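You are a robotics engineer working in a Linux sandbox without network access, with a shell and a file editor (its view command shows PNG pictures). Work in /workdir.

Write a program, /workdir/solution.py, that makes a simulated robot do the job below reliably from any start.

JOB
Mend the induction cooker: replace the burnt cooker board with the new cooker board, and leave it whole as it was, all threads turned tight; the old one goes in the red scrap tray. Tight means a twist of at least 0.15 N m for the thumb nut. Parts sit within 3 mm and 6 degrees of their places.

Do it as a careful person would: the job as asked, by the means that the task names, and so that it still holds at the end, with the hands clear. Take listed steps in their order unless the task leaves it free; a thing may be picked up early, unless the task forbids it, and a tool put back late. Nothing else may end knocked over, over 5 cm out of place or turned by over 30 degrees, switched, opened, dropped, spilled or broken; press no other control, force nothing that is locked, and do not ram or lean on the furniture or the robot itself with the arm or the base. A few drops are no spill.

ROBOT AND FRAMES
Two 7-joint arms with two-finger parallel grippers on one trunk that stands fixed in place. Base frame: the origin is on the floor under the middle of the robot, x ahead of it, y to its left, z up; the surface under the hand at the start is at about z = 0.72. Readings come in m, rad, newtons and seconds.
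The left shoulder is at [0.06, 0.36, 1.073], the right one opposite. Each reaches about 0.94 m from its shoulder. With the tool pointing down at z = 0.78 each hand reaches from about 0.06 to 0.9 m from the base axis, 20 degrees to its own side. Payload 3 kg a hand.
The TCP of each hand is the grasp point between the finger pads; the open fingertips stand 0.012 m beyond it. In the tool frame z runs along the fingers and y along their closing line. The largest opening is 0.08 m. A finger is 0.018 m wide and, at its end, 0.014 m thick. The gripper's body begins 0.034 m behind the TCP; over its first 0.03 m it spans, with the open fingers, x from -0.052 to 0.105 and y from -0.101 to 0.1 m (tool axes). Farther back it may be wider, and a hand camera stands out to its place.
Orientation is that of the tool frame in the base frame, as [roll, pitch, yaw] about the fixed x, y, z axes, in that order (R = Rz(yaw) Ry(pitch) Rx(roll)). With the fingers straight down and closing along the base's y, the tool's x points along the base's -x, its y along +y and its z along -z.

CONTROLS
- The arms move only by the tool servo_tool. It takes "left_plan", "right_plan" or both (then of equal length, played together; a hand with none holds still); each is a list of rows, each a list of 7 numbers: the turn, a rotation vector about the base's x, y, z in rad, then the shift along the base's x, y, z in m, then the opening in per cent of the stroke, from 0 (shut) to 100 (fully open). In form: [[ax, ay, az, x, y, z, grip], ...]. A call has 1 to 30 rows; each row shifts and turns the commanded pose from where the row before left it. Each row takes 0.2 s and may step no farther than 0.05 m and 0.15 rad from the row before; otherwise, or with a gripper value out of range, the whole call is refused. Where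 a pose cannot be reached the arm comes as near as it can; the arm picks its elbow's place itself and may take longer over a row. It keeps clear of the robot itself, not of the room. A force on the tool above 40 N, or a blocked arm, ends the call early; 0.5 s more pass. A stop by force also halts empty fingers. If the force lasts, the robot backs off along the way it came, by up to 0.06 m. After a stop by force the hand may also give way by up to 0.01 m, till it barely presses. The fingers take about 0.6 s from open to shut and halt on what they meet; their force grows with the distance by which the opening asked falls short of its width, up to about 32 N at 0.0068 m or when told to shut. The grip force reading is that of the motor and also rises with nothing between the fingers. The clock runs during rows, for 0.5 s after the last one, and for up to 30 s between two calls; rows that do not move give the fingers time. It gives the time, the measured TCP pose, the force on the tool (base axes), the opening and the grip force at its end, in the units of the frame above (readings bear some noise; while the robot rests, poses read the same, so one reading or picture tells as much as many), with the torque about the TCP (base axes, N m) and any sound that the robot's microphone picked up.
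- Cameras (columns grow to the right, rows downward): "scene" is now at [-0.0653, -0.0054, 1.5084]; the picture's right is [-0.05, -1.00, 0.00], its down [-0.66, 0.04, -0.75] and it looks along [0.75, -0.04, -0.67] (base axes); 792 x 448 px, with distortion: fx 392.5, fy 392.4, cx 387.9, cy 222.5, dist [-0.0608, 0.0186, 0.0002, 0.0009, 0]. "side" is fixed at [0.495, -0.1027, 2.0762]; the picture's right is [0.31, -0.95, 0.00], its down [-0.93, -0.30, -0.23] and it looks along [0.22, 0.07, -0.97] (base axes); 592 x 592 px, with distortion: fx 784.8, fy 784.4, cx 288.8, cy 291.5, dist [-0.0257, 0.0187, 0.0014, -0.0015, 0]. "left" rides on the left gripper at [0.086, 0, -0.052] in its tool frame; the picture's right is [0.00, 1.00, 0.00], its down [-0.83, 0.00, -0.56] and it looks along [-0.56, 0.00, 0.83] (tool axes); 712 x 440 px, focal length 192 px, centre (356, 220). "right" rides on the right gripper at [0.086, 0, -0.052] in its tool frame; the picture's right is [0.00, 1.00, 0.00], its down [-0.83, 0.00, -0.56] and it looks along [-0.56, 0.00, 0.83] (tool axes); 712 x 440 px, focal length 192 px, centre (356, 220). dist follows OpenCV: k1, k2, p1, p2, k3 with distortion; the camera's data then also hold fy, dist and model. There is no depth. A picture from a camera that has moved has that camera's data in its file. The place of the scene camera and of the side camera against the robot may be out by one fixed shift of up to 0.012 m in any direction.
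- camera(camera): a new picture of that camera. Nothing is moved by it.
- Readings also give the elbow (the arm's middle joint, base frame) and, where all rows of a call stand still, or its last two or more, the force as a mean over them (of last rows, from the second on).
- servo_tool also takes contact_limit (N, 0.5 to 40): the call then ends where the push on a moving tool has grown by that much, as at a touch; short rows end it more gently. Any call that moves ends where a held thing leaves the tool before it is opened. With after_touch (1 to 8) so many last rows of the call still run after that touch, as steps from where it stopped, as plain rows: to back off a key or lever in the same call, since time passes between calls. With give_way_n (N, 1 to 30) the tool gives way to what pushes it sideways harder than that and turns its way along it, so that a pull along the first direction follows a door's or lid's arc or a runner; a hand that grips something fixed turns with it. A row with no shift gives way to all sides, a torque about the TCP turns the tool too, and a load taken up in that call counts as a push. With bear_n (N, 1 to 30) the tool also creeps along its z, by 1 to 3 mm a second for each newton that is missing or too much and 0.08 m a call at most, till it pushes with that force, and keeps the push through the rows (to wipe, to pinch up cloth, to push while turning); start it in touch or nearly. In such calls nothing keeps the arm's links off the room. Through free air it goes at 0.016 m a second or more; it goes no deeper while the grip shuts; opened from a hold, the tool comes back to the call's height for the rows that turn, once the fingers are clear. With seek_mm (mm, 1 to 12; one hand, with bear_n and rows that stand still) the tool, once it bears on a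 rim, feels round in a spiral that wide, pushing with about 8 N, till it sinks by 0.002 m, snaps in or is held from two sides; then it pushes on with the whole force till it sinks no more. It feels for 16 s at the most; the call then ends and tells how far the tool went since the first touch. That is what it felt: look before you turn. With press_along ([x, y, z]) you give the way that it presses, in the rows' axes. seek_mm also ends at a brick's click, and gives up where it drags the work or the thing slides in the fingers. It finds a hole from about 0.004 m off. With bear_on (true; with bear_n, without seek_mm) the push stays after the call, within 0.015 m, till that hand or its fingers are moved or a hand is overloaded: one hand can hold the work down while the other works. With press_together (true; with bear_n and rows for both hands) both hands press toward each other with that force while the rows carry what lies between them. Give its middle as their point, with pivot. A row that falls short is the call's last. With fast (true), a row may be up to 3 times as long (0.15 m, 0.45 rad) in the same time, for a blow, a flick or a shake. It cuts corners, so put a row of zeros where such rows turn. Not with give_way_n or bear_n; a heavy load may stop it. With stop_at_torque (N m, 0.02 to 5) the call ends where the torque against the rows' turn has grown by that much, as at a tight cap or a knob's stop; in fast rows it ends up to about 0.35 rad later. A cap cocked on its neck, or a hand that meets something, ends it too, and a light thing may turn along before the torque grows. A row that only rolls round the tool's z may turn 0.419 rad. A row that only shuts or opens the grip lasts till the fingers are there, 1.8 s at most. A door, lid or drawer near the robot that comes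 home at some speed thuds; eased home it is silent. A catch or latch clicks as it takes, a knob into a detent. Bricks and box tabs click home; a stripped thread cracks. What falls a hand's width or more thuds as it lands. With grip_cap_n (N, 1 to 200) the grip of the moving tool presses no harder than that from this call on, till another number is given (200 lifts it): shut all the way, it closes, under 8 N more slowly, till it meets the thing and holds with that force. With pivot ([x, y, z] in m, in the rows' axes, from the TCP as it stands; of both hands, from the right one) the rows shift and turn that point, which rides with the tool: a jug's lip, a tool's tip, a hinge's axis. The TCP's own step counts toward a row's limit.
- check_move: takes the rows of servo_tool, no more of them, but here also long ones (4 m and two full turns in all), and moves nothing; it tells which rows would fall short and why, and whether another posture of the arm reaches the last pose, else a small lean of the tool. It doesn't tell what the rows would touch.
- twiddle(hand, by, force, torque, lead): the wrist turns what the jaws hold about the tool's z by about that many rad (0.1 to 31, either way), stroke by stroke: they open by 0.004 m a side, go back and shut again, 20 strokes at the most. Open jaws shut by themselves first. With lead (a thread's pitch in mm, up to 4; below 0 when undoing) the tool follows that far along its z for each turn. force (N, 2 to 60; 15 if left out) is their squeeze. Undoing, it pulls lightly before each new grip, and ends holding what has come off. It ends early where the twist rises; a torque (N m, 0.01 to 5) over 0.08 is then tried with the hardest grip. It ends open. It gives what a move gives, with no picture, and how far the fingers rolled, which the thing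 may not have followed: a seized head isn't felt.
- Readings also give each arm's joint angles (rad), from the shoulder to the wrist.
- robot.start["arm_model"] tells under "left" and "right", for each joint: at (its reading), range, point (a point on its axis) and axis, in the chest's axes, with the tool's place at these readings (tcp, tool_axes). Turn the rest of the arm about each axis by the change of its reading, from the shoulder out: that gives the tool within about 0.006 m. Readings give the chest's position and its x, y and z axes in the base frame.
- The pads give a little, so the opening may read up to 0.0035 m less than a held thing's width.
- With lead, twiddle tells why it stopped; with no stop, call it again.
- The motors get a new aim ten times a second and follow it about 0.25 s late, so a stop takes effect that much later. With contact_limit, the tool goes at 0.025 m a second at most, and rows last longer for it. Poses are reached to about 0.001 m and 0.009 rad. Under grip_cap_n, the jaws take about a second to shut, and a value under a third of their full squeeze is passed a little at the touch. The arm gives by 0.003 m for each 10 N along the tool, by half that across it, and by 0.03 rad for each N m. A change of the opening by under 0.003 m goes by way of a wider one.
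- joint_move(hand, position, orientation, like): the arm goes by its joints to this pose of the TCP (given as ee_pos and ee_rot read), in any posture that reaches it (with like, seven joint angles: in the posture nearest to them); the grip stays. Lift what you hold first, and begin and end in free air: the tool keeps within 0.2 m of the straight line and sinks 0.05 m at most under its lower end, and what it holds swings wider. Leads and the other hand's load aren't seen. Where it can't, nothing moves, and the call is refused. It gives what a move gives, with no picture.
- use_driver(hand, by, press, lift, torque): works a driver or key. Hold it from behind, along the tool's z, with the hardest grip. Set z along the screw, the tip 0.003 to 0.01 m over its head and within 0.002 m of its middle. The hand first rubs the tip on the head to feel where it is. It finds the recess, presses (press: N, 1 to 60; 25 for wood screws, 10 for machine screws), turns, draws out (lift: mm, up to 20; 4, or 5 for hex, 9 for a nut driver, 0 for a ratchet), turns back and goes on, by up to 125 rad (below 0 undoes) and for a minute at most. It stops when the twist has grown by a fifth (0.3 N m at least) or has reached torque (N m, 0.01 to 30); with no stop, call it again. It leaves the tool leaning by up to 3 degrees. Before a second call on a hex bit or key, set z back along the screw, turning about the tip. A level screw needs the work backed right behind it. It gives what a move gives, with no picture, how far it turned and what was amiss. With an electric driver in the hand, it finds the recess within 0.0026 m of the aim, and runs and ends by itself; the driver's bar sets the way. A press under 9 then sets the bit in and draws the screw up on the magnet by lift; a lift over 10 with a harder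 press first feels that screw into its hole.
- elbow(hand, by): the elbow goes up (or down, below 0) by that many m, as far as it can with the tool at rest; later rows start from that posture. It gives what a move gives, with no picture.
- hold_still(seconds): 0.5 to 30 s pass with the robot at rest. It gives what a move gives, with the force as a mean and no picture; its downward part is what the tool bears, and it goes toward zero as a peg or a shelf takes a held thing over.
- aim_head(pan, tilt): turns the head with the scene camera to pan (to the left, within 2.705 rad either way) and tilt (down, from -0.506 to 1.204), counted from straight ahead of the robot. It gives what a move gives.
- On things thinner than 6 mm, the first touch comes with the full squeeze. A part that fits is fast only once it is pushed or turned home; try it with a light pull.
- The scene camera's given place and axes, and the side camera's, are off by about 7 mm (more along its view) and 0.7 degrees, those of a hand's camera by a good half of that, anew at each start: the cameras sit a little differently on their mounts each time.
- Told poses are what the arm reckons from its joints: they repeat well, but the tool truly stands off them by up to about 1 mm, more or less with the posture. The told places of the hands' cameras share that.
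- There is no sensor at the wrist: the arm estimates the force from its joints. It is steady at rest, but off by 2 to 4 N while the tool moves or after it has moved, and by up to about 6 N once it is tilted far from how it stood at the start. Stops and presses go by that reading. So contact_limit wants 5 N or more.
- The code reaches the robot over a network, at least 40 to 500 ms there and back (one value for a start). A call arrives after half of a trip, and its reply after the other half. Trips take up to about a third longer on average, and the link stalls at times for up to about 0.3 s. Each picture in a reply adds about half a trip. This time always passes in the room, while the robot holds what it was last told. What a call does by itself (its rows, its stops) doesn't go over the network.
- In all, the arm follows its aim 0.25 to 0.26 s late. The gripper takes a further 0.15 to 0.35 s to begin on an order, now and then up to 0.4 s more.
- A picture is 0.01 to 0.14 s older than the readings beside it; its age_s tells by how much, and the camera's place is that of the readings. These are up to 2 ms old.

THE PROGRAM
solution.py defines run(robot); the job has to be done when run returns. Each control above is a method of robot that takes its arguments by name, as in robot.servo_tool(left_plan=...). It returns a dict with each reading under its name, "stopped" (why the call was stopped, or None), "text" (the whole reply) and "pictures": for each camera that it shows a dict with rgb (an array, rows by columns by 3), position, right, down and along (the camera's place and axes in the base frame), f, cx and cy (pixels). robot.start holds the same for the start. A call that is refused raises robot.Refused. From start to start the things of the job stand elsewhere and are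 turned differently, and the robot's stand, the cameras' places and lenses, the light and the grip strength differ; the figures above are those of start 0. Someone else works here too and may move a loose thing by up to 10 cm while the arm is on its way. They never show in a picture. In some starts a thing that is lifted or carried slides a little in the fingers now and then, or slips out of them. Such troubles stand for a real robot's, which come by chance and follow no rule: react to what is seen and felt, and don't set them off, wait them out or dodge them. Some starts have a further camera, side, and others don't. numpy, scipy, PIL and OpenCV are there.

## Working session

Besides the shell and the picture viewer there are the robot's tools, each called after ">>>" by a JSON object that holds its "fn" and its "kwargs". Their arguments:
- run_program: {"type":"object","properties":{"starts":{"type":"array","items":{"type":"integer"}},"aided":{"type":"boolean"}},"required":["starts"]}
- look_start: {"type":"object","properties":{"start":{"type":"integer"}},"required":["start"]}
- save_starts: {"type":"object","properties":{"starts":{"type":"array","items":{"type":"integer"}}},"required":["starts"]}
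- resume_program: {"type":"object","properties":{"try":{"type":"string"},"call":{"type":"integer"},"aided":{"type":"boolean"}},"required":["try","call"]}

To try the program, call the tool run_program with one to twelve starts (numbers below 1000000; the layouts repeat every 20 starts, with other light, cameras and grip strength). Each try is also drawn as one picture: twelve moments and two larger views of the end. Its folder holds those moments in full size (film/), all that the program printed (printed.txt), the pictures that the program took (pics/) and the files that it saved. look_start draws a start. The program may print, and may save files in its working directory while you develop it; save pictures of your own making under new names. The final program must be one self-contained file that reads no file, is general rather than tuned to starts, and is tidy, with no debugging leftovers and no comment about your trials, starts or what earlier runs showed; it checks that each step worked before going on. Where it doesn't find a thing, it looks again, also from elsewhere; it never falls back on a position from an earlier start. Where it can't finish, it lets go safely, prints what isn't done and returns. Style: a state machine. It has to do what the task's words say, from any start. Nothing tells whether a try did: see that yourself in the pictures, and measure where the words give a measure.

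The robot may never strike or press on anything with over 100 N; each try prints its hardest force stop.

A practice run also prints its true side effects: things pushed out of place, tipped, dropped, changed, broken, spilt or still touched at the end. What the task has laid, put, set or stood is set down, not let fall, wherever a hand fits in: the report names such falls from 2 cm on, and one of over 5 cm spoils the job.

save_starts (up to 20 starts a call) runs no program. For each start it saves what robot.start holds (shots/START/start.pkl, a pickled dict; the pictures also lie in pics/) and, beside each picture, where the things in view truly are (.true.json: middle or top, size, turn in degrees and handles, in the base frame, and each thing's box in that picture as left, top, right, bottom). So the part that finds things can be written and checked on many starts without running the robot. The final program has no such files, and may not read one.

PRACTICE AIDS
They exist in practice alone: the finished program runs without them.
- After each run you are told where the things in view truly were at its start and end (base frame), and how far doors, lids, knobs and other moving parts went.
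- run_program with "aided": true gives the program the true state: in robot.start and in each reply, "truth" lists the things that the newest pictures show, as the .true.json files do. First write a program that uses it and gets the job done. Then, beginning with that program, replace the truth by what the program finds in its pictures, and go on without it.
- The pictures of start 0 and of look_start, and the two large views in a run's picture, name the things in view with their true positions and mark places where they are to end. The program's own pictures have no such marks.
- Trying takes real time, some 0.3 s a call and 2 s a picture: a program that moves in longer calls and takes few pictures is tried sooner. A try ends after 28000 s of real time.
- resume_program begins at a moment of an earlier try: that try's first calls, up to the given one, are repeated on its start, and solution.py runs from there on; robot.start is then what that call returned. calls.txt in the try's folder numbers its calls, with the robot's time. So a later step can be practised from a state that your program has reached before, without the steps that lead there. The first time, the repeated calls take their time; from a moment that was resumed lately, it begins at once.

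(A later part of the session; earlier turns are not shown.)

```bash
cd /workdir && cat src/g_job.py | head -420
```

```text
# --------------------------------------------------------------- workplace

SWEEP = ((0.76, 0.28), (0.76, -0.28), (0.72, 0.0), (0.6, 0.3), (0.6, -0.3), (0.72, 0.4), (0.72, -0.4))
TABLE_SPAN = (-0.46, 0.6)  # to the right and the left of the cooker, where parts may be laid


class Workplace:
    """What is known of the things on the table, and how to look for them."""

    def __init__(self, robot):
        self.arms = Arm(robot, "right"), Arm(robot, "left")
        self.parts = []
        self.cooker = Cooker(self.parts, "cooker", cooker_shape(), is_copper)
        self.tray = Tray(self.parts, "tray", tray_shape(), is_red)
        self.board = Board(self.parts, "new board", board_shape(GREEN), is_green, BOARD_SEAT)
        self.burnt = Board(self.parts, "burnt board", board_shape(BROWN), is_brown, BOARD_SEAT)
        self.coil = Coil(self.parts, "coil", coil_shape(), is_copper, COIL_SEAT)
        self.nuts = [Nut(self.parts, f"{which} thumb nut", nut_shape(), is_brass, seat)
                     for which, seat in zip(("right", "front", "left"), NUT_SEATS)]

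    def engage(self, arm):
        for other in self.arms:
            if other is not arm:
                other.park()
        return arm

    def arm_for(self, *points):
        """The arm that is nearer to the points, with the other one out of the way."""
        return self.engage(min(self.arms, key=lambda arm: max(gap(p, arm.shoulder) for p in points) + 0.03 * arm.side))

    def seat(self, part):
        return self.cooker.pose @ level(*part.seat)

    def is_over_cooker(self, part, margin=0.0):
        return np.all(np.abs(carry(inverse(self.cooker.pose), part.place)[:2]) < COOKER_HALF + margin)

    def is_over_tray(self, part):
        points = carry(inverse(self.tray.pose) @ part.pose, part.shape.tops)
        return np.all(np.abs(points[:, :2]) < TRAY_ROOM, axis=1).any()

    def move_cooker(self, pose):
        """Notes a new pose of the cooker; all that is in it goes along."""
        pose = level(*pose[:3, 3], heading(pose))
        for part in self.parts[2:]:
            if part.pose is not None and part.status is not Status.HELD and self.is_over_cooker(part):
                part.pose = pose @ inverse(self.cooker.pose) @ part.pose
        self.cooker.pose = pose

    def sees(self, part, views, anywhere=False):
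        """Takes the pose of a part from the pictures, if they show it."""
        before = part.pose
        seen = part.is_known and part.track(views[-1])
        seen = seen or anywhere and part.find(views, LIKELY if len(views) > 1 else SURE)
        if seen and part is self.cooker:
            part.pose, after = before, part.pose
            self.move_cooker(after)
        return seen

    def check_cooker(self, view):
        if not self.sees(self.cooker, [view]):
            raise Setback("the cooker is not where it was")

    def status_by_place(self, part):
        if part.seat is None:
            return Status.LOOSE
        if part.fits_seat(inverse(self.seat(part)) @ part.pose):
            return Status.MOUNTED
        if part is self.burnt and gap(part.place, self.tray.place) < 0.04 and part.place[2] < TABLE + 9 * MM:
            return Status.SCRAPPED
        return Status.STRAY if self.is_over_cooker(part, 0.7 * part.radius) or self.is_over_tray(part) else Status.LOOSE

    def out_of_reach(self, part, why):
        """The setback for a part that cannot be had. With a nut, the coil may be to blame."""
        buried = part in self.nuts and self.is_over_cooker(part, 0.03) and self.is_over_cooker(self.coil)
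        part.status = Status.BURIED if buried else Status.LOST
        return Setback(f"the {part.name} {why}")

    def locate(self, arm, part):
        """Looks for a part at its last place and then all over the table, each time from three sides."""
        places = [(np.array([x, y * arm.side]), TRAVEL_Z + 0.05) for x, y in SWEEP]
        if part.pose is not None:
            places = [(part.place, TRAVEL_Z)] + sorted(places, key=lambda place: gap(place[0], part.place))
        for point, z in places:
            viewer = arm if arm.load or arm.reaches(point, 0.1) and point[1] * arm.side > -0.25 else self.arm_for(point)
            views = []
            for twist in (0.0, 1.6, -1.2):
                views.append(self.engage(viewer).look_from(point, z, twist))
                if self.sees(part, views, anywhere=True):
                    if part.seat is not None and self.is_over_cooker(part):
                        self.check_cooker(views[-1])
                    part.status = self.status_by_place(part)
                    self.engage(arm)
                    return
                part.status = Status.LOST
        raise self.out_of_reach(part, "is not to be seen")

    def first_sight(self):
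        """Finds the cooker as a whole, before the cameras' mounts are known."""
        whole = WholeCooker([], "cooker", whole_shape(), is_copper)
        for point in sorted(SWEEP, key=lambda point: abs(point[1])):
            for twist in (0.0, 1.6):
                if whole.find([self.arm_for(point).look_from(np.array(point), TRAVEL_Z + 0.07, twist)], LIKELY + 0.1):
                    return whole
        raise Setback("the cooker is not to be seen")

    def calibrate(self, arm, whole):
        """Finds how the hand camera sits on its mount, and where the cooker is, from views all round it."""
        views = [self.engage(arm).look_from(whole.place + (-0.03, aside * arm.side, 0), TRAVEL_Z, twist)
                 for aside, twist in ((0.11, 0.0), (0, -1.2), (0, 0.0), (0, 1.2), (0, 2.4))]
        rough = level(*whole.place[:2], TABLE, heading(whole.pose))
        system, offsets = [np.eye(5) * 0.1], [np.zeros(5)]
        for view in views:  # a shifted camera sees the cooker wander as the wrist turns
            if whole.track(view) or whole.find([view], LIKELY):
                system.append(np.hstack([-view.told[:3, :3], np.eye(3, 2)]))
                offsets.append(whole.place - rough[:3, 3])
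        shifts = np.linalg.lstsq(np.vstack(system), np.concatenate(offsets), rcond=None)[0]
        mount, rough = level(*shifts[:3]) @ arm.mount, level(*shifts[3:], 0) @ rough

        def place(values):
            return [(view, view.told @ nudged(mount, values[:6]), whole.shape, nudged(rough, values[6:]), ()) for view in views]

        spread = [4 * MM] * 3 + [0.005] * 3 + [10 * MM, 10 * MM, 0, 0, 0, 0.05]
        values, counts = adjust(place, spread, (12, 10, 8, 6, 4, 3, 2, 2, 1.5))
        if np.sum(counts[:, 1] < LIKELY * counts[:, 0]) > 1:
            raise Setback(f"the views of the {arm.name} camera do not agree")
        arm.mount, whole.pose = nudged(mount, values[:6]), nudged(rough, values[6:])

    def free_spot(self, arm, part, avoid=()):
        """The nearest bare place beside the cooker that has room for the part, or as nearly so as there is."""
        room = max(part.radius + 8 * MM, 0.04)
        for other in part.neighbours:
            arm.bare &= ~other.footprint(other.pose)
        lack = np.maximum(room - CELL * cv2.distanceTransform(np.uint8(arm.bare), cv2.DIST_L2, 5), 0)
        usable = (lack < 0.3 * room) & (np.linalg.norm(GRID - arm.shoulder, axis=2) < REACH - 0.03)
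        x, y, _ = np.moveaxis(carry(inverse(self.cooker.pose), np.insert(GRID, 2, TABLE, axis=2)), 2, 0)
        usable &= (y * arm.side > COOKER_HALF[1] + max(room, 0.09)) & (y > TABLE_SPAN[0]) & (y < TABLE_SPAN[1])
        for point in avoid:
            usable &= np.linalg.norm(GRID - point[:2], axis=2) > 0.04
        if not usable.any():
            raise Setback(f"there is no room to lay the {part.name} down")
        return GRID[usable][(np.abs(y) + 2 * np.abs(x + 0.03) + 30 * lack)[usable].argmin()]


# ---------------------------------------------------------------- handling

CARRY_Z = TABLE + 65 * MM  # underside of a carried part, clear of all on the cooker
JAW_ROOM = 14 * MM
PITCH = 1 * MM
ADVANCE = PITCH * STROKE / math.tau
TIGHT = 0.24  # N m, with a margin over the 0.15 asked for


class Handling(Workplace):
    """Picking up, laying down, inserting and screwing, each checked by sight or by feel."""

    def grip_for(self, arm, part, goal=None):
        """A tool pose, width and opening to pick a part with, and to put it at the goal, if one is given."""
        def strain(hold):
            return max(1.0, *(arm.strain(pose @ hold) for pose in (part.pose, goal) if pose is not None))

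        grips = [(part.pose @ hold, part.width) for hold in sorted(part.holds(), key=strain)
                 if strain(hold) < EASY_TWIST and tilt(part.pose) < 0.65]
        if goal is None:
            grips += [(tool, width) for tool, width in part.makeshift_holds() if arm.strain(tool) < EASY_TWIST]
        elif not arm.reaches(part.place, 15 * MM):
            return None
        for room in (JAW_ROOM, JAW_ROOM / 2):
            for tool, width in grips:
                tool = pose_of(arm.aim_for(tool))
                if part.has_room(tool, width, width + room):
                    return tool, width, width + room
        return None

    def pick(self, arm, part, grip):
        """Takes a part that was just seen, after a last look from right above it."""
        if grip is None:
            raise self.out_of_reach(part, "lies where the fingers cannot get at it")
        tool, width, opening = grip
        hold = inverse(part.pose) @ tool
        height = max(26 * MM, TABLE + 76 * MM - tool[2, 3] if part.status is Status.STRAY else 0.0)
        arm.travel(arm.aim_for(tool @ level(0, 0, -height)), opening=opening)
        view = arm.look()
        if not self.sees(part, [view]):
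            part.status = Status.LOST
            raise Setback(f"the {part.name} is not where it was")
        above, grasp = (arm.steered(view, part.pose @ hold @ level(0, 0, z)) for z in (4 * MM - height, 0))
        arm.play(arm.rows(above))
        arm.descend(grasp)
        arm.set_jaws(0)
        if abs(arm.width - width) > 3 * MM:
            part.status = Status.LOST
            raise Setback(f"the fingers missed the {part.name}")
        self.lift(arm, part)

    def lift(self, arm, part):
        arm.take(part)
        arm.rise(15 * MM, pace=2 * MM)
        return self.check_hold(arm)

    def check_hold(self, arm, strictly=False):
        """Measures how the held part lies in the fingers; returns the picture."""
        part, view = arm.load, arm.look()
        if not arm.is_holding:
            raise Setback(f"the {part.name} has slipped out of the fingers")
        if part.track_in_hand(view):
            part.in_hand = inverse(view.tool) @ part.pose
        elif strictly:
            raise Setback(f"the {part.name} does not lie in the fingers as it should")
        return view

    def bring(self, arm, goal):
        """Carries the held part to above the goal."""
        part = arm.load
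        above = arm.aim_for(raised(goal, CARRY_Z - part.underside(goal)) @ inverse(part.in_hand))
        arm.travel(above, max(above[2], arm.aim[2] + CARRY_Z - part.underside(part.pose)), pace=0.025)

    def rest_height(self, arm, goal):
        """Lowers the held part till it touches; tells how far above the goal it is then."""
        arm.touch_down(arm.load.place[2] - goal[2, 3] + 5 * MM)
        return arm.load.place[2] - goal[2, 3]

    def release(self, arm, status):
        opening = arm.load_width + JAW_ROOM
        arm.give_up_load(status)
        arm.set_jaws(opening)
        arm.rise(30 * MM, pace=6 * MM)

    def set_down(self, arm, goal):
        """Puts the held part on a flat place and looks how it lies there."""
        part = arm.load
        self.bring(arm, goal)
        self.check_hold(arm)
        aim = arm.aim_for(raised(goal, 6 * MM) @ inverse(part.in_hand))
        sag = part.radius * tilt(inverse(goal) @ pose_of(aim) @ part.in_hand)
        aim[2] += sag
        arm.play(arm.rows(np.r_[aim[:2], arm.aim[2], aim[3:]]))
        arm.descend(aim)
        if self.rest_height(arm, goal) > 5 * MM + sag:
            raise Setback(f"something is in the way of the {part.name}")
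        self.release(arm, Status.LOOSE if tilt(goal) < 0.1 else Status.LOST)
        part.pose = level(*part.place[:2], goal[2, 3], heading(part.pose))
        self.locate(arm, part)

    def lay_down(self, arm, avoid=()):
        """Lays the held part on a free spot, turned so that it can be picked for its seat."""
        part = arm.load
        spot = self.free_spot(arm, part, avoid)
        wanted = min(part.holds(), key=lambda hold: max(1.0, arm.strain(self.seat(part) @ hold)))

        def trouble(yaw):
            place = level(*spot, TABLE, yaw)
            tool = place @ part.lying() @ inverse(part.in_hand)
            cramped = not part.has_room(raised(tool, 2 * MM), arm.load_width, arm.load_width + JAW_ROOM)
            cramped += min(1.0, np.sum(part.footprint(place, 4 * MM) & ~arm.bare) / 60)
            return max(1.0, arm.strain(tool), arm.strain(place @ wanted)) + 0.05 * abs(yaw) + cramped

        self.set_down(arm, level(*spot, TABLE, min(np.radians(range(-180, 180, 15)), key=trouble)) @ part.lying())

    def lay_aside(self, arm, part):
        arm.look_over_table()
        if part.place[2] < TABLE + 3 * MM:
            arm.bare |= part.footprint(part.pose, 25 * MM)
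        self.free_spot(arm, part)
        self.locate(arm, part)
        self.pick(arm, part, self.grip_for(arm, part))
        self.lay_down(arm)

    def fetch(self, part):
        """Picks a part for its seat and returns the arm. One that lies badly is only laid down anew."""
        arm = self.arm_for(part.place, self.seat(part)[:3, 3])
        self.locate(arm, self.cooker)
        self.locate(arm, part)
        grip = self.grip_for(arm, part, self.seat(part))
        if grip is None:
            return self.lay_aside(arm, part)
        self.pick(arm, part, grip)
        return arm

    def line_up(self, arm, height):
        """Steers the held part, by sight, to a height straight above its seat."""
        part = arm.load
        rim = part.radius * np.array([(1, 0, 0), (0, 1, 0), (-1, 0, 0), (0, -1, 0)])
        for step in range(6):
            view = self.check_hold(arm, strictly=True)
            self.check_cooker(view)
            target = raised(self.seat(part), height)
            if part in self.nuts:
                target = level(*target[:3, 3], heading(part.pose))
            miss = carry(target, rim) - carry(part.pose, rim)
            if np.linalg.norm(miss[:, :2], axis=1).max() < (0.35 + 0.1 * step) * MM and np.abs(miss).max() < 1.5 * MM:
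                return
            aim = arm.steered(view, target @ inverse(part.in_hand))
            if arm.aim[2] - aim[2] > 3 * MM:
                arm.play(arm.rows(np.r_[aim[:2], arm.aim[2], aim[3:]], pace=0.01))
            arm.descend(aim)

    def insert(self, arm, entry):
        """Lowers the held part onto its pins or studs, whose tips are just under `entry`."""
        part = arm.load
        self.bring(arm, self.seat(part))
        for _ in range(5):
            self.line_up(arm, entry)
            height = self.rest_height(arm, self.seat(part))
            if height < 2 * MM:
                self.release(arm, Status.STRAY)
                return self.locate(arm, part)
            arm.rise(entry - height, pace=2 * MM)
        raise Setback(f"the {part.name} does not go into its seat")

    def slide_cooker(self, arm, distance):
        """Moves the cooker along its own length by the front wall."""
        grasp = arm.aim_for(self.cooker.pose @ pose_of((*FRONT_WALL[:2], 35.5 * MM, -arm.side * math.pi / 2, 0, 0)))
        arm.travel(grasp + np.r_[UP * 20 * MM, 0, 0, 0], opening=18 * MM)
        arm.descend(grasp)
        arm.set_jaws(0)
        if not 1 * MM < arm.width < 6 * MM:
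            raise Setback("the fingers missed the cooker's wall")
        along, lift = np.r_[self.cooker.pose[:3, 0], 0, 0, 0], np.r_[UP * 3 * MM, 0, 0, 0]
        start, overshoot = arm.pose[:3, 3], math.copysign(2 * MM, distance)
        with suppress(Setback):  # the caller measures how far it went
            arm.play(arm.rows(grasp + lift, pace=MM) + arm.rows(grasp + lift + (distance + overshoot) * along, pace=4 * MM)
                     + arm.rows(grasp + distance * along, pace=MM), contact_limit=25)
        self.move_cooker(level(*(arm.pose[:3, 3] - start)[:2], 0) @ self.cooker.pose)
        arm.set_jaws(18 * MM)
        arm.rise(20 * MM, pace=5 * MM)

    def centre_on(self, arm, nut, height=0.0):
        """Looks at a nut on its stud, centres the open jaws on it and tells how far it is undone."""
        view = arm.look()
        self.check_cooker(view)
        seat = self.seat(nut)
        nut.pose = raised(seat, np.clip(nut.place[2] - seat[2, 3], 0, 7 * MM))
        nut.accept(nut.best_fit([view], [nut.pose, seat, raised(seat, 3 * MM), raised(seat, 6 * MM)], ALONG_AXIS))
        grasp = np.r_[nut.place + UP * (nut.grip_height + height), arm.aim[3], 0, 0]
        arm.descend(np.r_[arm.steered(view, pose_of(grasp))[:3], grasp[3:]])
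        return nut.place[2] - seat[2, 3]

    def approach_nut(self, arm, nut, yaw):
        """Brings the open jaws around a nut on its stud; tells how far it is undone."""
        self.locate(arm, self.cooker)
        arm.travel(np.r_[nut.place + UP * (nut.grip_height + 18 * MM), yaw, 0, 0], opening=nut.width + 9 * MM)
        self.centre_on(arm, nut, 18 * MM)
        arm.descend(arm.changed(-18 * MM))
        return self.centre_on(arm, nut)

    def stroke(self, arm, nut, advance, yaw, **limits):
        """Grips a nut and turns it to the yaw along its thread; tells whether it resisted."""
        resisted = arm.play(arm.rows(opening=0) + arm.rows(arm.changed(advance, yaw), turn=0.3 if limits else 0.41), **limits)
        nut.pose = raised(nut.pose, advance)
        if arm.width < 0.6 * nut.width:
            nut.status = Status.LOST
            raise Setback(f"the {nut.name} is not on its stud")
        return resisted

    def lifts_off(self, arm, nut):
        """Lifts the gripped nut if it is off its thread: it gives, and the cooker is seen to stay behind."""
        aim, cooker = arm.aim, self.cooker.pose
        if not arm.comes_free():
            return False
        nut.pose = level(*arm.pose[:3, 3] - UP * nut.grip_height, aim[3])
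        if self.cooker.best_fit([self.lift(arm, nut)], [cooker])[1] > LIKELY:
            return True
        arm.play(arm.rows(aim, pace=MM))
        arm.give_up_load(Status.MOUNTED)
        return False

    def screw_off(self, arm, nut):
        start, end = arm.stroke_yaws(nut.place)
        undone = self.approach_nut(arm, nut, start)
        nut.status = Status.MOUNTED
        for count in range(0 if undone > 5 * MM else 1, 20):  # one that may be off already is first only tried
            advance, yaw = (ADVANCE, end) if count else (0.0, start)
            self.stroke(arm, nut, advance, yaw)
            undone += advance
            if undone > 4.4 * MM and self.lifts_off(arm, nut):
                return
            arm.regrip(start)
            if count % 3 == 0:
                undone = self.centre_on(arm, nut)
        raise Setback(f"the {nut.name} does not come off")

    def start_thread(self, arm, nut):
        """Sets the held nut on its stud and turns it till the thread has taken."""
        place = self.seat(nut)[:3, 3]
        end, start = arm.stroke_yaws(place)
        self.bring(arm, level(*place, start + heading(nut.pose) - arm.measured[3]))
        for _ in range(4):
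            self.line_up(arm, 11 * MM)
            self.rest_height(arm, self.seat(nut))
            arm.play(arm.rows(arm.changed(-ADVANCE, end), turn=0.3), stop_at_torque=0.3)
            if not arm.comes_free():
                self.release(arm, Status.MOUNTED)
                nut.pose = raised(self.seat(nut), 5.5 * MM)
                return
            arm.play(arm.rows(arm.changed(3 * MM)) + arm.rows(arm.changed(0.0, start), turn=0.3))
        raise Setback(f"the {nut.name} does not take on its thread")

    def screw_down(self, arm, nut):
        """Turns a nut till it is felt to be tight, if it can be; tells how far it is undone then."""
        end, start = arm.stroke_yaws(nut.place)
        undone, resisted, tried = self.approach_nut(arm, nut, start), False, False
        lowest = self.seat(nut)[2, 3] + nut.grip_height
        for count in range(1, 19):
            if count % 3 == 0 or resisted or undone < 0.5 * MM:
                undone = self.centre_on(arm, nut)
            z = arm.measured[2]
            if undone < (0.8 * MM if resisted or tried else 0.25 * MM):
                tried = True
                if arm.felt_twist() > TIGHT:
                    nut.status = Status.TIGHT
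                    break
            resisted = self.stroke(arm, nut, -ADVANCE, end, stop_at_torque=0.25)
            undone -= ADVANCE
            arm.regrip(start, max(z - ADVANCE, lowest) - arm.measured[2])
        arm.set_jaws(nut.width + JAW_ROOM)
        arm.rise(30 * MM, pace=6 * MM)
        return undone
```

```bash
cd /workdir && cat src/g_job.py | tail -n +421
```

```text
    def let_go(self, arm):
        """Leaves a hand empty and clear: what it still holds is laid down."""
        tried = []
        while arm.load:
            arm.play(arm.rows())
            if not arm.is_holding or self.status_by_place(arm.load) is Status.MOUNTED:
                arm.give_up_load(Status.LOST)
            elif len(tried) < 3:
                tried.append(arm.load.place)
                with suppress(Setback):
                    self.lay_down(arm, tried)
            else:
                self.rest_height(arm, level(0, 0, TABLE))
                self.release(arm, Status.LOST)
        if arm.aim[2] < TRAVEL_Z - MM:
            arm.set_jaws(max(arm.opening, arm.width + 8 * MM))
            arm.rise(TRAVEL_Z - arm.aim[2], pace=0.01)


# --------------------------------------------------------------------- job

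VISITS = 8  # to one state for one part
MOST_DRAWN = 0.13  # with which the cooker still stands safely on the table


class State(Enum):
    SURVEY = "survey the {}"
    FIND = "find the {}"
    DRAW_NEAR = "draw the {} within reach"
    RETRIEVE = "lay the fallen {} aside"
    UNSCREW = "unscrew the {}"
    LIFT_OUT = "lift out the {}"
    SCRAP = "put the {} in the tray"
    SEAT = "put the {} in its seat"
    SCREW_ON = "set the {} on its thread"
    TIGHTEN = "turn the {} tight"
    PUT_BACK = "slide the {} back to its place"


class Job(Handling):
    """The state machine. After each state, the next is the first step that is still open."""

    def __init__(self, robot):
        super().__init__(robot)
        self.troubles = Setback, robot.Refused
        self.visits = Counter()
        self.drawn = 0.0  # how far the robot has pulled the cooker from its place

    def too_far(self):
        """How far the cooker has to come, and may, for both arms to reach the board's seat."""
        x, y, _ = self.seat(self.board)[:3, 3]
        limits = [arm.shoulder[0] + math.sqrt(max(0.0, (REACH - 6 * MM) ** 2 - (y - arm.shoulder[1]) ** 2)) for arm in self.arms]
        return min(x - min(limits), MOST_DRAWN - self.drawn)

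    def open_steps(self):
        """The states that are still to go through, each with its part, in their order."""
        def having(parts, *statuses):
            return [part for part in parts if part.status in statuses]

        surveyed = self.cooker.pose is not None
        to_open = not self.board.is_mounted or having(self.nuts, Status.BURIED)
        to_tighten = [nut for nut in self.nuts[::-1] if to_open or nut.status is not Status.TIGHT]
        lost = having(self.parts, Status.LOST, Status.BURIED if self.coil.status is Status.LOOSE else None)
        steps = [(State.FIND, part) for part in lost] if surveyed else [(State.SURVEY, self.cooker)]
        if surveyed and not self.visits[State.PUT_BACK, self.cooker] and to_tighten and self.too_far() > 8 * MM:
            steps.append((State.DRAW_NEAR, self.cooker))
        steps += [(State.RETRIEVE, nut) for nut in having(self.nuts, Status.STRAY)]
        if to_open:
            steps += [(State.UNSCREW, nut) for nut in self.nuts if nut.is_mounted]
            steps += [(State.LIFT_OUT, coil) for coil in having([self.coil], Status.MOUNTED, Status.STRAY)]
        if self.burnt.status is not Status.SCRAPPED:
            steps.append((State.SCRAP, self.burnt))
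        if not self.board.is_mounted:
            steps.append((State.SEAT, self.board))
        if to_open or not self.coil.is_mounted:
            steps.append((State.SEAT, self.coil))
        for nut in to_tighten:
            steps += [(State.SCREW_ON, nut)] * (not nut.is_mounted) + [(State.TIGHTEN, nut)]
        if abs(self.drawn) > 6 * MM:
            steps.append((State.PUT_BACK, self.cooker))
        return steps

    def next_step(self):
        """A nut that does not get tight is passed over. Any other dead end leaves only the tidying up."""
        blocked = False
        for state, part in self.open_steps():
            if self.visits[state, part] >= VISITS:
                blocked |= state is not State.TIGHTEN
            elif not blocked or state is State.PUT_BACK:
                return state, part
        return None

    def survey(self, cooker):
        for arm in self.arms:
            arm.park()
        whole = self.first_sight()
        for arm in self.arms:
            self.calibrate(arm, whole)
            arm.look_over_table()
        cooker.pose, cooker.status = whole.pose, Status.LOOSE
        for part in (self.burnt, self.coil, *self.nuts):
            part.pose, part.status = self.seat(part), Status.MOUNTED

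    def find(self, part):
        self.locate(self.arms[1] if part.pose is None else self.arm_for(part.place), part)

    def slide(self, distance):
        """Slides the cooker by distance(), as seen afresh, and notes how far it really went."""
        arm = self.arm_for(self.cooker.place)
        self.locate(arm, self.cooker)
        before = self.cooker.pose
        self.slide_cooker(arm, distance())
        self.locate(arm, self.cooker)
        self.drawn -= carry(inverse(before), self.cooker.place)[0]

    def draw_near(self, _):
        self.slide(lambda: -self.too_far())

    def retrieve(self, nut):
        self.lay_aside(self.arm_for(nut.place), nut)

    def unscrew(self, nut):
        arm = self.arm_for(nut.place)
        arm.look_over_table()
        self.free_spot(arm, nut)
        self.screw_off(arm, nut)
        self.lay_down(arm)

    def lift_out(self, coil):
        arms = sorted(self.arms, key=lambda arm: gap(self.tray.place, arm.shoulder))
        self.lay_aside(self.engage(arms[self.visits[State.LIFT_OUT, coil] // 4 % 2]), coil)

    def in_tray(self, arm):
        """The pose for the burnt board: along the tray, in its middle or a little nearer."""
        middle = self.tray.place[:2]
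        nearer = arm.within_reach(middle) - middle
        nearer *= min(1.0, 15 * MM / (np.linalg.norm(nearer) + 1e-9))
        goals = [level(*(middle + nearer), TABLE + 4 * MM, heading(self.tray.pose) + turn) for turn in (0, math.pi)]
        return min(goals, key=lambda goal: arm.strain(goal @ inverse(arm.load.in_hand)))

    def scrap(self, burnt):
        arm = self.arm_for(self.tray.place)
        self.locate(arm, self.tray)
        self.locate(arm, burnt)
        self.pick(arm, burnt, self.grip_for(arm, burnt))
        self.bring(arm, self.in_tray(arm))
        if not self.sees(self.tray, [self.check_hold(arm)]):
            self.locate(arm, self.tray)
        self.set_down(arm, self.in_tray(arm))
        self.locate(arm, self.tray)
        burnt.status = self.status_by_place(burnt)

    def seat_part(self, part):
        arm = self.fetch(part)
        if arm:
            self.insert(arm, part.entry)

    def screw_on(self, nut):
        arm = self.fetch(nut)
        if arm:
            self.start_thread(arm, nut)

    def tighten(self, nut):
        undone = self.screw_down(self.arm_for(nut.place), nut)
        if nut.status is not Status.TIGHT:
            if undone > 1.0 * MM:
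                self.unscrew(nut)
            raise Setback(f"the {nut.name} does not get tight")

    def put_back(self, _):
        self.slide(lambda: self.drawn)

    def clear_hands(self):
        for arm in self.arms * 3:
            with suppress(*self.troubles):
                self.let_go(arm)

    def run(self):
        actions = {State.SURVEY: self.survey, State.FIND: self.find, State.DRAW_NEAR: self.draw_near,
                   State.RETRIEVE: self.retrieve, State.UNSCREW: self.unscrew, State.LIFT_OUT: self.lift_out,
                   State.SCRAP: self.scrap, State.SEAT: self.seat_part, State.SCREW_ON: self.screw_on,
                   State.TIGHTEN: self.tighten, State.PUT_BACK: self.put_back}
        for state, part in iter(self.next_step, None):
            self.visits[state, part] += 1
            try:
                actions[state](part)
            except self.troubles as trouble:
                print(f"While trying to {state.value.format(part.name)}: {trouble}")
                self.clear_hands()
        self.clear_hands()
        for arm in self.arms:
            with suppress(*self.troubles):
                arm.park()
        undone = [state.value.format(part.name) for state, part in self.open_steps()]
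        print("Not done: " + "; ".join(undone) if undone else "The cooker is mended.")


def run(robot):
    Job(robot).run()
```

```bash
cd /workdir && cat dev/griptest.py dev/drops.py dev/dbg.py dev/fcore.py; cat dev/core.py | head -60
```

```text
exec(open('/workdir/dev/core.py').read())
import time
class Rb:
    start=pickle.load(open('/workdir/shots/0/start.pkl','rb'))
j=Job(Rb()); j.cooker.pose=level(.675,.01,.72); j.cooker.status=Status.LOOSE
for p in (j.board,j.coil): p.pose=j.seat(p)
nut=j.nuts[0]; rng=np.random.default_rng(0); N=int(sys.argv[1]); res={}
full=[(j.cooker.shape,j.cooker.pose),(j.board.shape,j.board.pose)]
tops=np.vstack([carry(P,s.tops) for s,P in full]); tops=tops[tops[:,2]>.7285]
pts=[]
for kind,ang,z in (('up',0,7),('down',180,22),('side',90,18.3)):
    k=0; ok=[0,0]; t=time.time()
    while k<N:
        x,y=rng.uniform(-120,120),rng.uniform(-105,105)
        if math.hypot(x-12,y)<62: continue
        P=j.cooker.pose@level(x*MM,y*MM,z*MM,rng.uniform(-3,3))@turned((0,math.radians(ang),0)); m=carry(P,nut.middle)
        if np.linalg.norm(tops[:,:2]-m[:2],axis=1).min()<(.0113 if ang!=90 else .011): continue
        k+=1; nut.pose=P; nut.status=Status.STRAY; arm=min(j.arms,key=lambda a:gap(m,a.shoulder)); g=None
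        j.board.status=Status.MOUNTED; g=j.grip_for(arm,nut); ok[0]+=g is not None
        if g is None: j.board.status=Status.LOST; g=j.grip_for(arm,nut); pts.append((kind,round(x),round(y),g is not None))
        ok[1]+=g is not None
    print(kind,'with board',ok[0],'without',ok[1],'of',N,'%.0fs'%(time.time()-t),flush=True)
print([p[:3] for p in pts if not p[3]])
R=Run('022_start74'); r=R.rec(325,'left thumb nut'); j.cooker.pose=dict(r['others'])['cooker']; j.board.pose=j.seat(j.board); nut.pose=r['pose']
for s in (Status.MOUNTED,Status.LOST): j.board.status=s; g=j.grip_for(j.arms[1],nut); print(g and (aim_of(g[0],0).round(3),g[1:]))
R=Run('022_start70'); r=R.rec(557,'left thumb nut'); j.cooker.pose=dict(r['others'])['cooker']; j.board.pose=j.seat(j.board); nut.pose=r['pose']
for s in (Status.MOUNTED,Status.LOST): j.board.status=s; g=j.grip_for(j.arms[1],nut); print(g and (aim_of(g[0],0).round(3),g[1:]))

def _drops(j):
    import random
    rng=random.Random(int(abs(j.arms[0].robot.start['right_ee_pos'][0])*1e5)+_SEED); done=set(); bring=j.bring
    def f(arm,goal):
        part=arm.load
        if part.name in done or len(done)>=4 or rng.random()>_P.get(part.name,0.2): return bring(arm,goal)
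        done.add(part.name); play=arm.play
        def p(rows,**k):
            arm.play=play
            n=rng.randrange(0,max(1,len(rows)-2)); _print('DROP',part.name,n,len(rows),'#%d'%_L['n']); _log('!!! DROP',part.name,n,len(rows))
            r=arm.robot.servo_tool(**{arm.name+'_plan':np.array((rows[:n]+[r[:6]+[min(100,(arm.load_width+0.012)/0.08*100)] for r in rows[n:n+2]])[-30:]).tolist()})
            arm.read(r); arm.aim=arm.measured; arm.opening=arm.width; arm.give_up_load(Status.LOST)
            raise Setback('practice drop')
        arm.play=p
        try: return bring(arm,goal)
        finally: arm.play=play
    j.bring=f
_SEED=1; _P={'coil':0.45,'burnt board':0.5,'new board':0.45}
_HOOKS.append(_drops)


# ===== dev instrumentation =====
import pickle as _pk, time as _tm
_L={'t':0,'n':0,'truth':[],'views':[],'pic':None,'depth':0}
def _ps(P): return 'None' if P is None else '(%.1f %.1f %.1f y%.1f t%.1f)'%(*(P[:3,3]*1e3),math.degrees(heading(P)),math.degrees(tilt(P)))
_LOG=open('dbg.txt','w')
def _log(*a): _print('%6.1f #%d'%(_L['t'],_L['n']),*a,file=_LOG,flush=True)
class _R:
    def __init__(s,r): s.r=r; s.start=r.start; s.Refused=r.Refused
    def __getattr__(s,k):
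        def f(**kw):
            r=getattr(s.r,k)(**kw); _L['n']+=1
            if 't' in r: _L['t']=r['t']
            if k=='camera': _L['truth']=r.get('truth',[]); _L['pic']=_L['n']
            else:
                h='left' if 'left_plan' in kw else 'right'
                ex=[l for l in r['text'].split('\n') if l and not l.startswith(('left','right','chest','head','t:','stops so far'))]
                _log('   .',h[0],len(kw.get(h+'_plan',[])),[round(x*1e3,1) for x in r[h+'_ee_pos']],'F',r[h+'_force'],'Tz',r[h+'_ft_torque'][2],'w',r[h+'_gripper_width'],*[e[:150] for e in ex])
            return r
        return f
_TN={'cooker':'opened induction cooker','tray':'red scrap tray','coil':'heating coil','burnt board':'burnt cooker board','new board':'new cooker board'}
def _truth(part):
    c=[t for t in _L['truth'] if t['name']==_TN.get(part.name,'thumb nut')]
    if not c or part.pose is None: return ''
    t=min(c,key=lambda t:gap(t['centre'],part.place)); return 'true(%d %d %d y%d t%d)'%(t['centre'][0]*1e3+.5,math.floor(t['centre'][1]*1e3+.5),t['foot_top_z'][0]*1e3+.5,(t['yaw']+270)%360-180,t['tilt'])
_look=Arm.look
def _lk(self):
    v=_look(self); v.n=_L['pic']; return v
Arm.look=_lk
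_bf=Part.best_fit
def _b(self,views,*a,**k):
    _L['vs']=views; return _bf(self,views,*a,**k)
Part.best_fit=_b
_acc=Part.accept
def _a(self,fit,least=LIKELY):
    g=self.pose; ok=_acc(self,fit,least); vs=_L.get('vs',[])
    _log('  see',self.name,ok,_ps(fit[0]),'%.2f/%.2f'%(fit[1],least),[v.n for v in vs],_truth(self))
    if vs: _L['views'].append(dict(n=vs[-1].n,ns=[v.n for v in vs],part=self.name,mount=inverse(vs[-1].told)@vs[-1].pose,w=vs[-1].opening,guess=g,pose=fit[0],ok=ok,share=fit[1],others=[(p.name,p.pose) for p in self.neighbours]))
    _L['vs']=[]
    return ok
Part.accept=_a
def _fmt(r):
    if isinstance(r,np.ndarray) and r.shape==(4,4): return _ps(r)
    if isinstance(r,tuple): return ' '.join(_fmt(x) for x in r)
    if isinstance(r,(float,np.floating)): return '%.4f'%r
    return getattr(r,'name',None) or str(r)
def _wrap(cls,name):
    f=getattr(cls,name)
    def g(self,*a,**k):
        if name!='next_step': _log('>',name,*[x.name for x in a if hasattr(x,'name')])
        r=f(self,*a,**k)
        if name=='next_step': _log('=====',_fmt(r),'|',' '.join(p.status.name[:3] for p in self.parts),'drawn %.0f'%(self.drawn*1e3)); _pk.dump(_L['views'],open('views.pkl','wb'))
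        elif r is not None and not isinstance(r,View): _log('<',name,_fmt(r))
        if name=='calibrate': M=a[0].mount; _log('  mount',(M[:3,3]*1e3).round(1),(rotation_vector(M[:3,:3])*1e3).round(1))
        return r
    setattr(cls,name,g)
for _n in 'next_step locate calibrate free_spot grip_for pick line_up rest_height set_down insert centre_on let_go slide_cooker lay_down lifts_off'.split(): _wrap(Job,_n)
for _n in 'comes_free felt_twist'.split(): _wrap(Arm,_n)
_print=print
def print(*a,**k):
    _print(*a,'[t=%.0f #%d]'%(_L['t'],_L['n']),**k); _log('!!!',*a)
_HOOKS=[]
def run(robot):
    j=Job(_R(robot))
    for h in _HOOKS: h(j)
    try: j.run()
    finally: _pk.dump(_L['views'],open('views.pkl','wb'))
"""findtest.py k n RUN... : replays the searches for big parts whose true place was near the hand."""
exec(open('/workdir/dev/core.py').read())
import re,time
def mk(rec):
    parts=[]; P={'cooker':Cooker(parts,'cooker',cooker_shape(),is_copper),'tray':Tray(parts,'tray',tray_shape(),is_red),'coil':Coil(parts,'coil',coil_shape(),is_copper),'burnt board':Board(parts,'burnt board',board_shape(BROWN),is_brown),'new board':Board(parts,'new board',board_shape(GREEN),is_green)}
    for n in ('right','front','left'): P[n+' thumb nut']=Nut(parts,n+' thumb nut',nut_shape(),is_brass)
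    for n,p in rec['others']: P[n].pose=p; P[n].status=Status.LOOSE
    P[rec['part']].pose=rec['guess']; return P[rec['part']]
import pickle, json, sys, glob, os
sys.path.insert(0,'/workdir/dev')
for f in sorted(glob.glob('/workdir/src/*.py')): exec(open(f).read())
from PIL import Image
import cam as C
np.set_printoptions(linewidth=200,suppress=True)
K=frame(Rotation.from_matrix(np.array([[0,1,0],[-0.8269,0,-0.5624],[-0.5624,0,0.8269]]).T).as_matrix(),(0.0865,0,-0.0517))
def overlay(view,items,k=2,crop=None,reach=2):
    im=cv2.resize(np.uint8(np.clip(view.rgb*1.2,0,255)),None,fx=k,fy=k,interpolation=cv2.INTER_CUBIC)
    cs,_=cv2.findContours(cv2.resize(view.clear,None,fx=k,fy=k,interpolation=cv2.INTER_NEAREST),cv2.RETR_LIST,cv2.CHAIN_APPROX_NONE); cv2.drawContours(im,cs,-1,(255,255,0),1)
    for i,(shape,pose) in enumerate(items):
        pts,found,normal,w=view.match(shape,pose,reach,items[:i]+items[i+1:])
        px=view.project(carry(pose,pts)); e=((px-found)*normal).sum(1)
        for p,ee,ww in zip(px,e,w):
            col=(0,255,0) if abs(ee)<0.7 and ww>.3 else (255,0,255) if ww>.3 else (255,0,0)
            cv2.circle(im,tuple(np.int32(((p+.5)*k-.5)*16)),16,col,-1,cv2.LINE_AA,4)
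    if crop: im=im[int(crop[1]*k):int(crop[3]*k),int(crop[0]*k):int(crop[2]*k)]
    return im
def logs(s,run='011'): return pickle.load(open(f'/workdir/runs/{run}_start{s}/log.pkl','rb'))
def tr(L,name):
    for e in L[::-1]:
        for t in e['truth']:
            if t['name']==name: return t
def ps(P): return '(%.1f %.1f %.1f | yaw %.2f tilt %.2f)'%(*(P[:3,3]*1e3),math.degrees(heading(P)),math.degrees(tilt(P)))
class Run:
    def __init__(s,name):
        s.d='/workdir/runs/'+name; s.recs=pickle.load(open(s.d+'/views.pkl','rb'))
        calls=[int(l.split()[0]) for l in open(s.d+'/calls.txt') if l[0].isdigit() and 'camera' in l]
        files=[f for f in sorted(glob.glob(s.d+'/pics/*.png'),key=lambda f:int(os.path.basename(f).split('_')[0])) if not os.path.basename(f).startswith('000')]
        s.files=dict(zip(calls,files))
    def pic(s,n):
        f=s.files[n]; p=json.load(open(f[:-4]+'.json')); p['rgb']=np.array(Image.open(f).convert('RGB')); return p
    def view(s,n):
        r=min(s.recs,key=lambda r:(s.files[r['n']][-8:]!=s.files[n][-8:],abs(r['n']-n)))
        return View(s.pic(n),r['mount'],HAND_CAMERA,r['w'])
    def rec(s,n,part): return [r for r in s.recs if r['n']==n and r['part']==part][-1]
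```

```bash
cd /workdir && sed -i 's/^class Rb:/class Rb:\n    Refused=Exception/' dev/griptest.py && OMP_NUM_THREADS=1 timeout 500 python dev/griptest.py 60
```

```text
up with board 56 without 56 of 60 9s
down with board 54 without 55 of 60 15s
side with board 41 without 42 of 60 2s
[('up', 119, 101), ('up', 112, -102), ('up', 115, 96), ('up', 115, 100), ('down', -15, 104), ('down', 118, -102), ('down', -90, 38), ('down', -91, 30), ('down', 114, -88), ('side', -90, -27), ('side', -86, 98), ('side', 118, -97), ('side', 1, 96), ('side', 87, 94), ('side', -83, -43), ('side', -102, 99), ('side', -93, -98), ('side', -95, 76), ('side', -28, -103), ('side', -2, 94), ('side', -77, -35), ('side', -90, -27), ('side', 108, 90), ('side', -93, -17), ('side', 17, -92), ('side', -99, -88), ('side', -76, -96)]
None
None
(array([ 0.713,  0.088,  0.744, -0.848,  0.   , -0.   ]), (0.021, 0.035))
(array([ 0.715,  0.086,  0.741, -2.681,  0.   , -0.   ]), (0.021, 0.035))
```

```bash
cd /workdir && cat dev/sub.py; ls runs | tail -30; grep -h "!!!" runs/022_start7[04]/dbg.txt | head -40
```

```text
def sub(f,*pairs):
    s=open('/workdir/src/'+f).read()
    for a,b in pairs:
        assert s.count(a)==1,(f,a,s.count(a)); s=s.replace(a,b)
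    open('/workdir/src/'+f,'w').write(s)
016_start19
017_start39
018_start29
019_start29
020_start17
020_start19
021_start40
021_start41
021_start42
021_start43
021_start44
021_start45
021_start47
021_start52
021_start53
021_start55
021_start58
021_start59
022_start41
022_start43
022_start47
022_start58
022_start62
022_start64
022_start66
022_start67
022_start70
022_start74
022_start76
022_start79
 290.9 #144 !!! DROP front thumb nut 13 23
 295.4 #145 !!! While trying to unscrew the front thumb nut: practice drop
 399.1 #197 !!! DROP left thumb nut 3 8
 401.6 #198 !!! While trying to unscrew the left thumb nut: practice drop
 462.1 #218 !!! While trying to find the left thumb nut: the cooker is not where it was
 575.7 #265 !!! DROP burnt board 11 16
 579.8 #266 !!! While trying to put the burnt board in the tray: practice drop
 653.6 #308 !!! DROP new board 12 28
 657.9 #309 !!! While trying to put the new board in its seat: practice drop
 910.7 #424 !!! While trying to set the left thumb nut on its thread: the cooker is not where it was
 998.6 #448 !!! While trying to find the left thumb nut: the cooker is not where it was
1105.0 #479 !!! While trying to lay the fallen left thumb nut aside: the cooker is not where it was
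1188.5 #503 !!! While trying to find the left thumb nut: the cooker is not where it was
1215.3 #514 !!! While trying to lay the fallen left thumb nut aside: the left thumb nut lies where the fingers cannot get at it
1275.2 #549 !!! While trying to lay the fallen left thumb nut aside: the hand met something on its way down
1292.8 #559 !!! While trying to lay the fallen left thumb nut aside: the hand met something on its way down
1315.3 #572 !!! While trying to lay the fallen left thumb nut aside: the hand met something on its way down
1334.7 #583 !!! While trying to lay the fallen left thumb nut aside: the hand met something on its way down
1352.8 #593 !!! While trying to lay the fallen left thumb nut aside: the hand met something on its way down
1370.8 #603 !!! While trying to lay the fallen left thumb nut aside: the hand met something on its way down
1402.2 #617 !!! Not done: lay the fallen left thumb nut aside; put the coil in its seat; set the left thumb nut on its thread; turn the left thumb nut tight; set the front thumb nut on its thread; turn the front thumb nut tight; set the right thumb nut on its thread; turn the right thumb nut tight
 207.4 #100 !!! DROP right thumb nut 14 22
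 212.3 #101 !!! While trying to unscrew the right thumb nut: practice drop
 442.0 #208 !!! DROP left thumb nut 0 8
 444.3 #209 !!! While trying to unscrew the left thumb nut: practice drop
 636.0 #265 !!! While trying to find the left thumb nut: the left thumb nut is not to be seen
 658.2 #276 !!! DROP coil 3 11
 661.0 #277 !!! While trying to lift out the coil: practice drop
 720.2 #309 !!! While trying to lay the fallen left thumb nut aside: the left thumb nut lies where the fingers cannot get at it
 733.2 #317 !!! While trying to lay the fallen left thumb nut aside: the left thumb nut lies where the fingers cannot get at it
 746.2 #325 !!! While trying to lay the fallen left thumb nut aside: the left thumb nut lies where the fingers cannot get at it
 760.5 #334 !!! While trying to lay the fallen left thumb nut aside: the left thumb nut lies where the fingers cannot get at it
 776.7 #345 !!! While trying to lay the fallen left thumb nut aside: the left thumb nut lies where the fingers cannot get at it
 793.6 #356 !!! While trying to lay the fallen left thumb nut aside: the left thumb nut lies where the fingers cannot get at it
 809.2 #365 !!! While trying to lay the fallen left thumb nut aside: the left thumb nut lies where the fingers cannot get at it
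 841.9 #380 !!! Not done: find the left thumb nut; put the burnt board in the tray; put the new board in its seat; put the coil in its seat; set the left thumb nut on its thread; turn the left thumb nut tight; set the front thumb nut on its thread; turn the front thumb nut tight; set the right thumb nut on its thread; turn the right thumb nut tight
```

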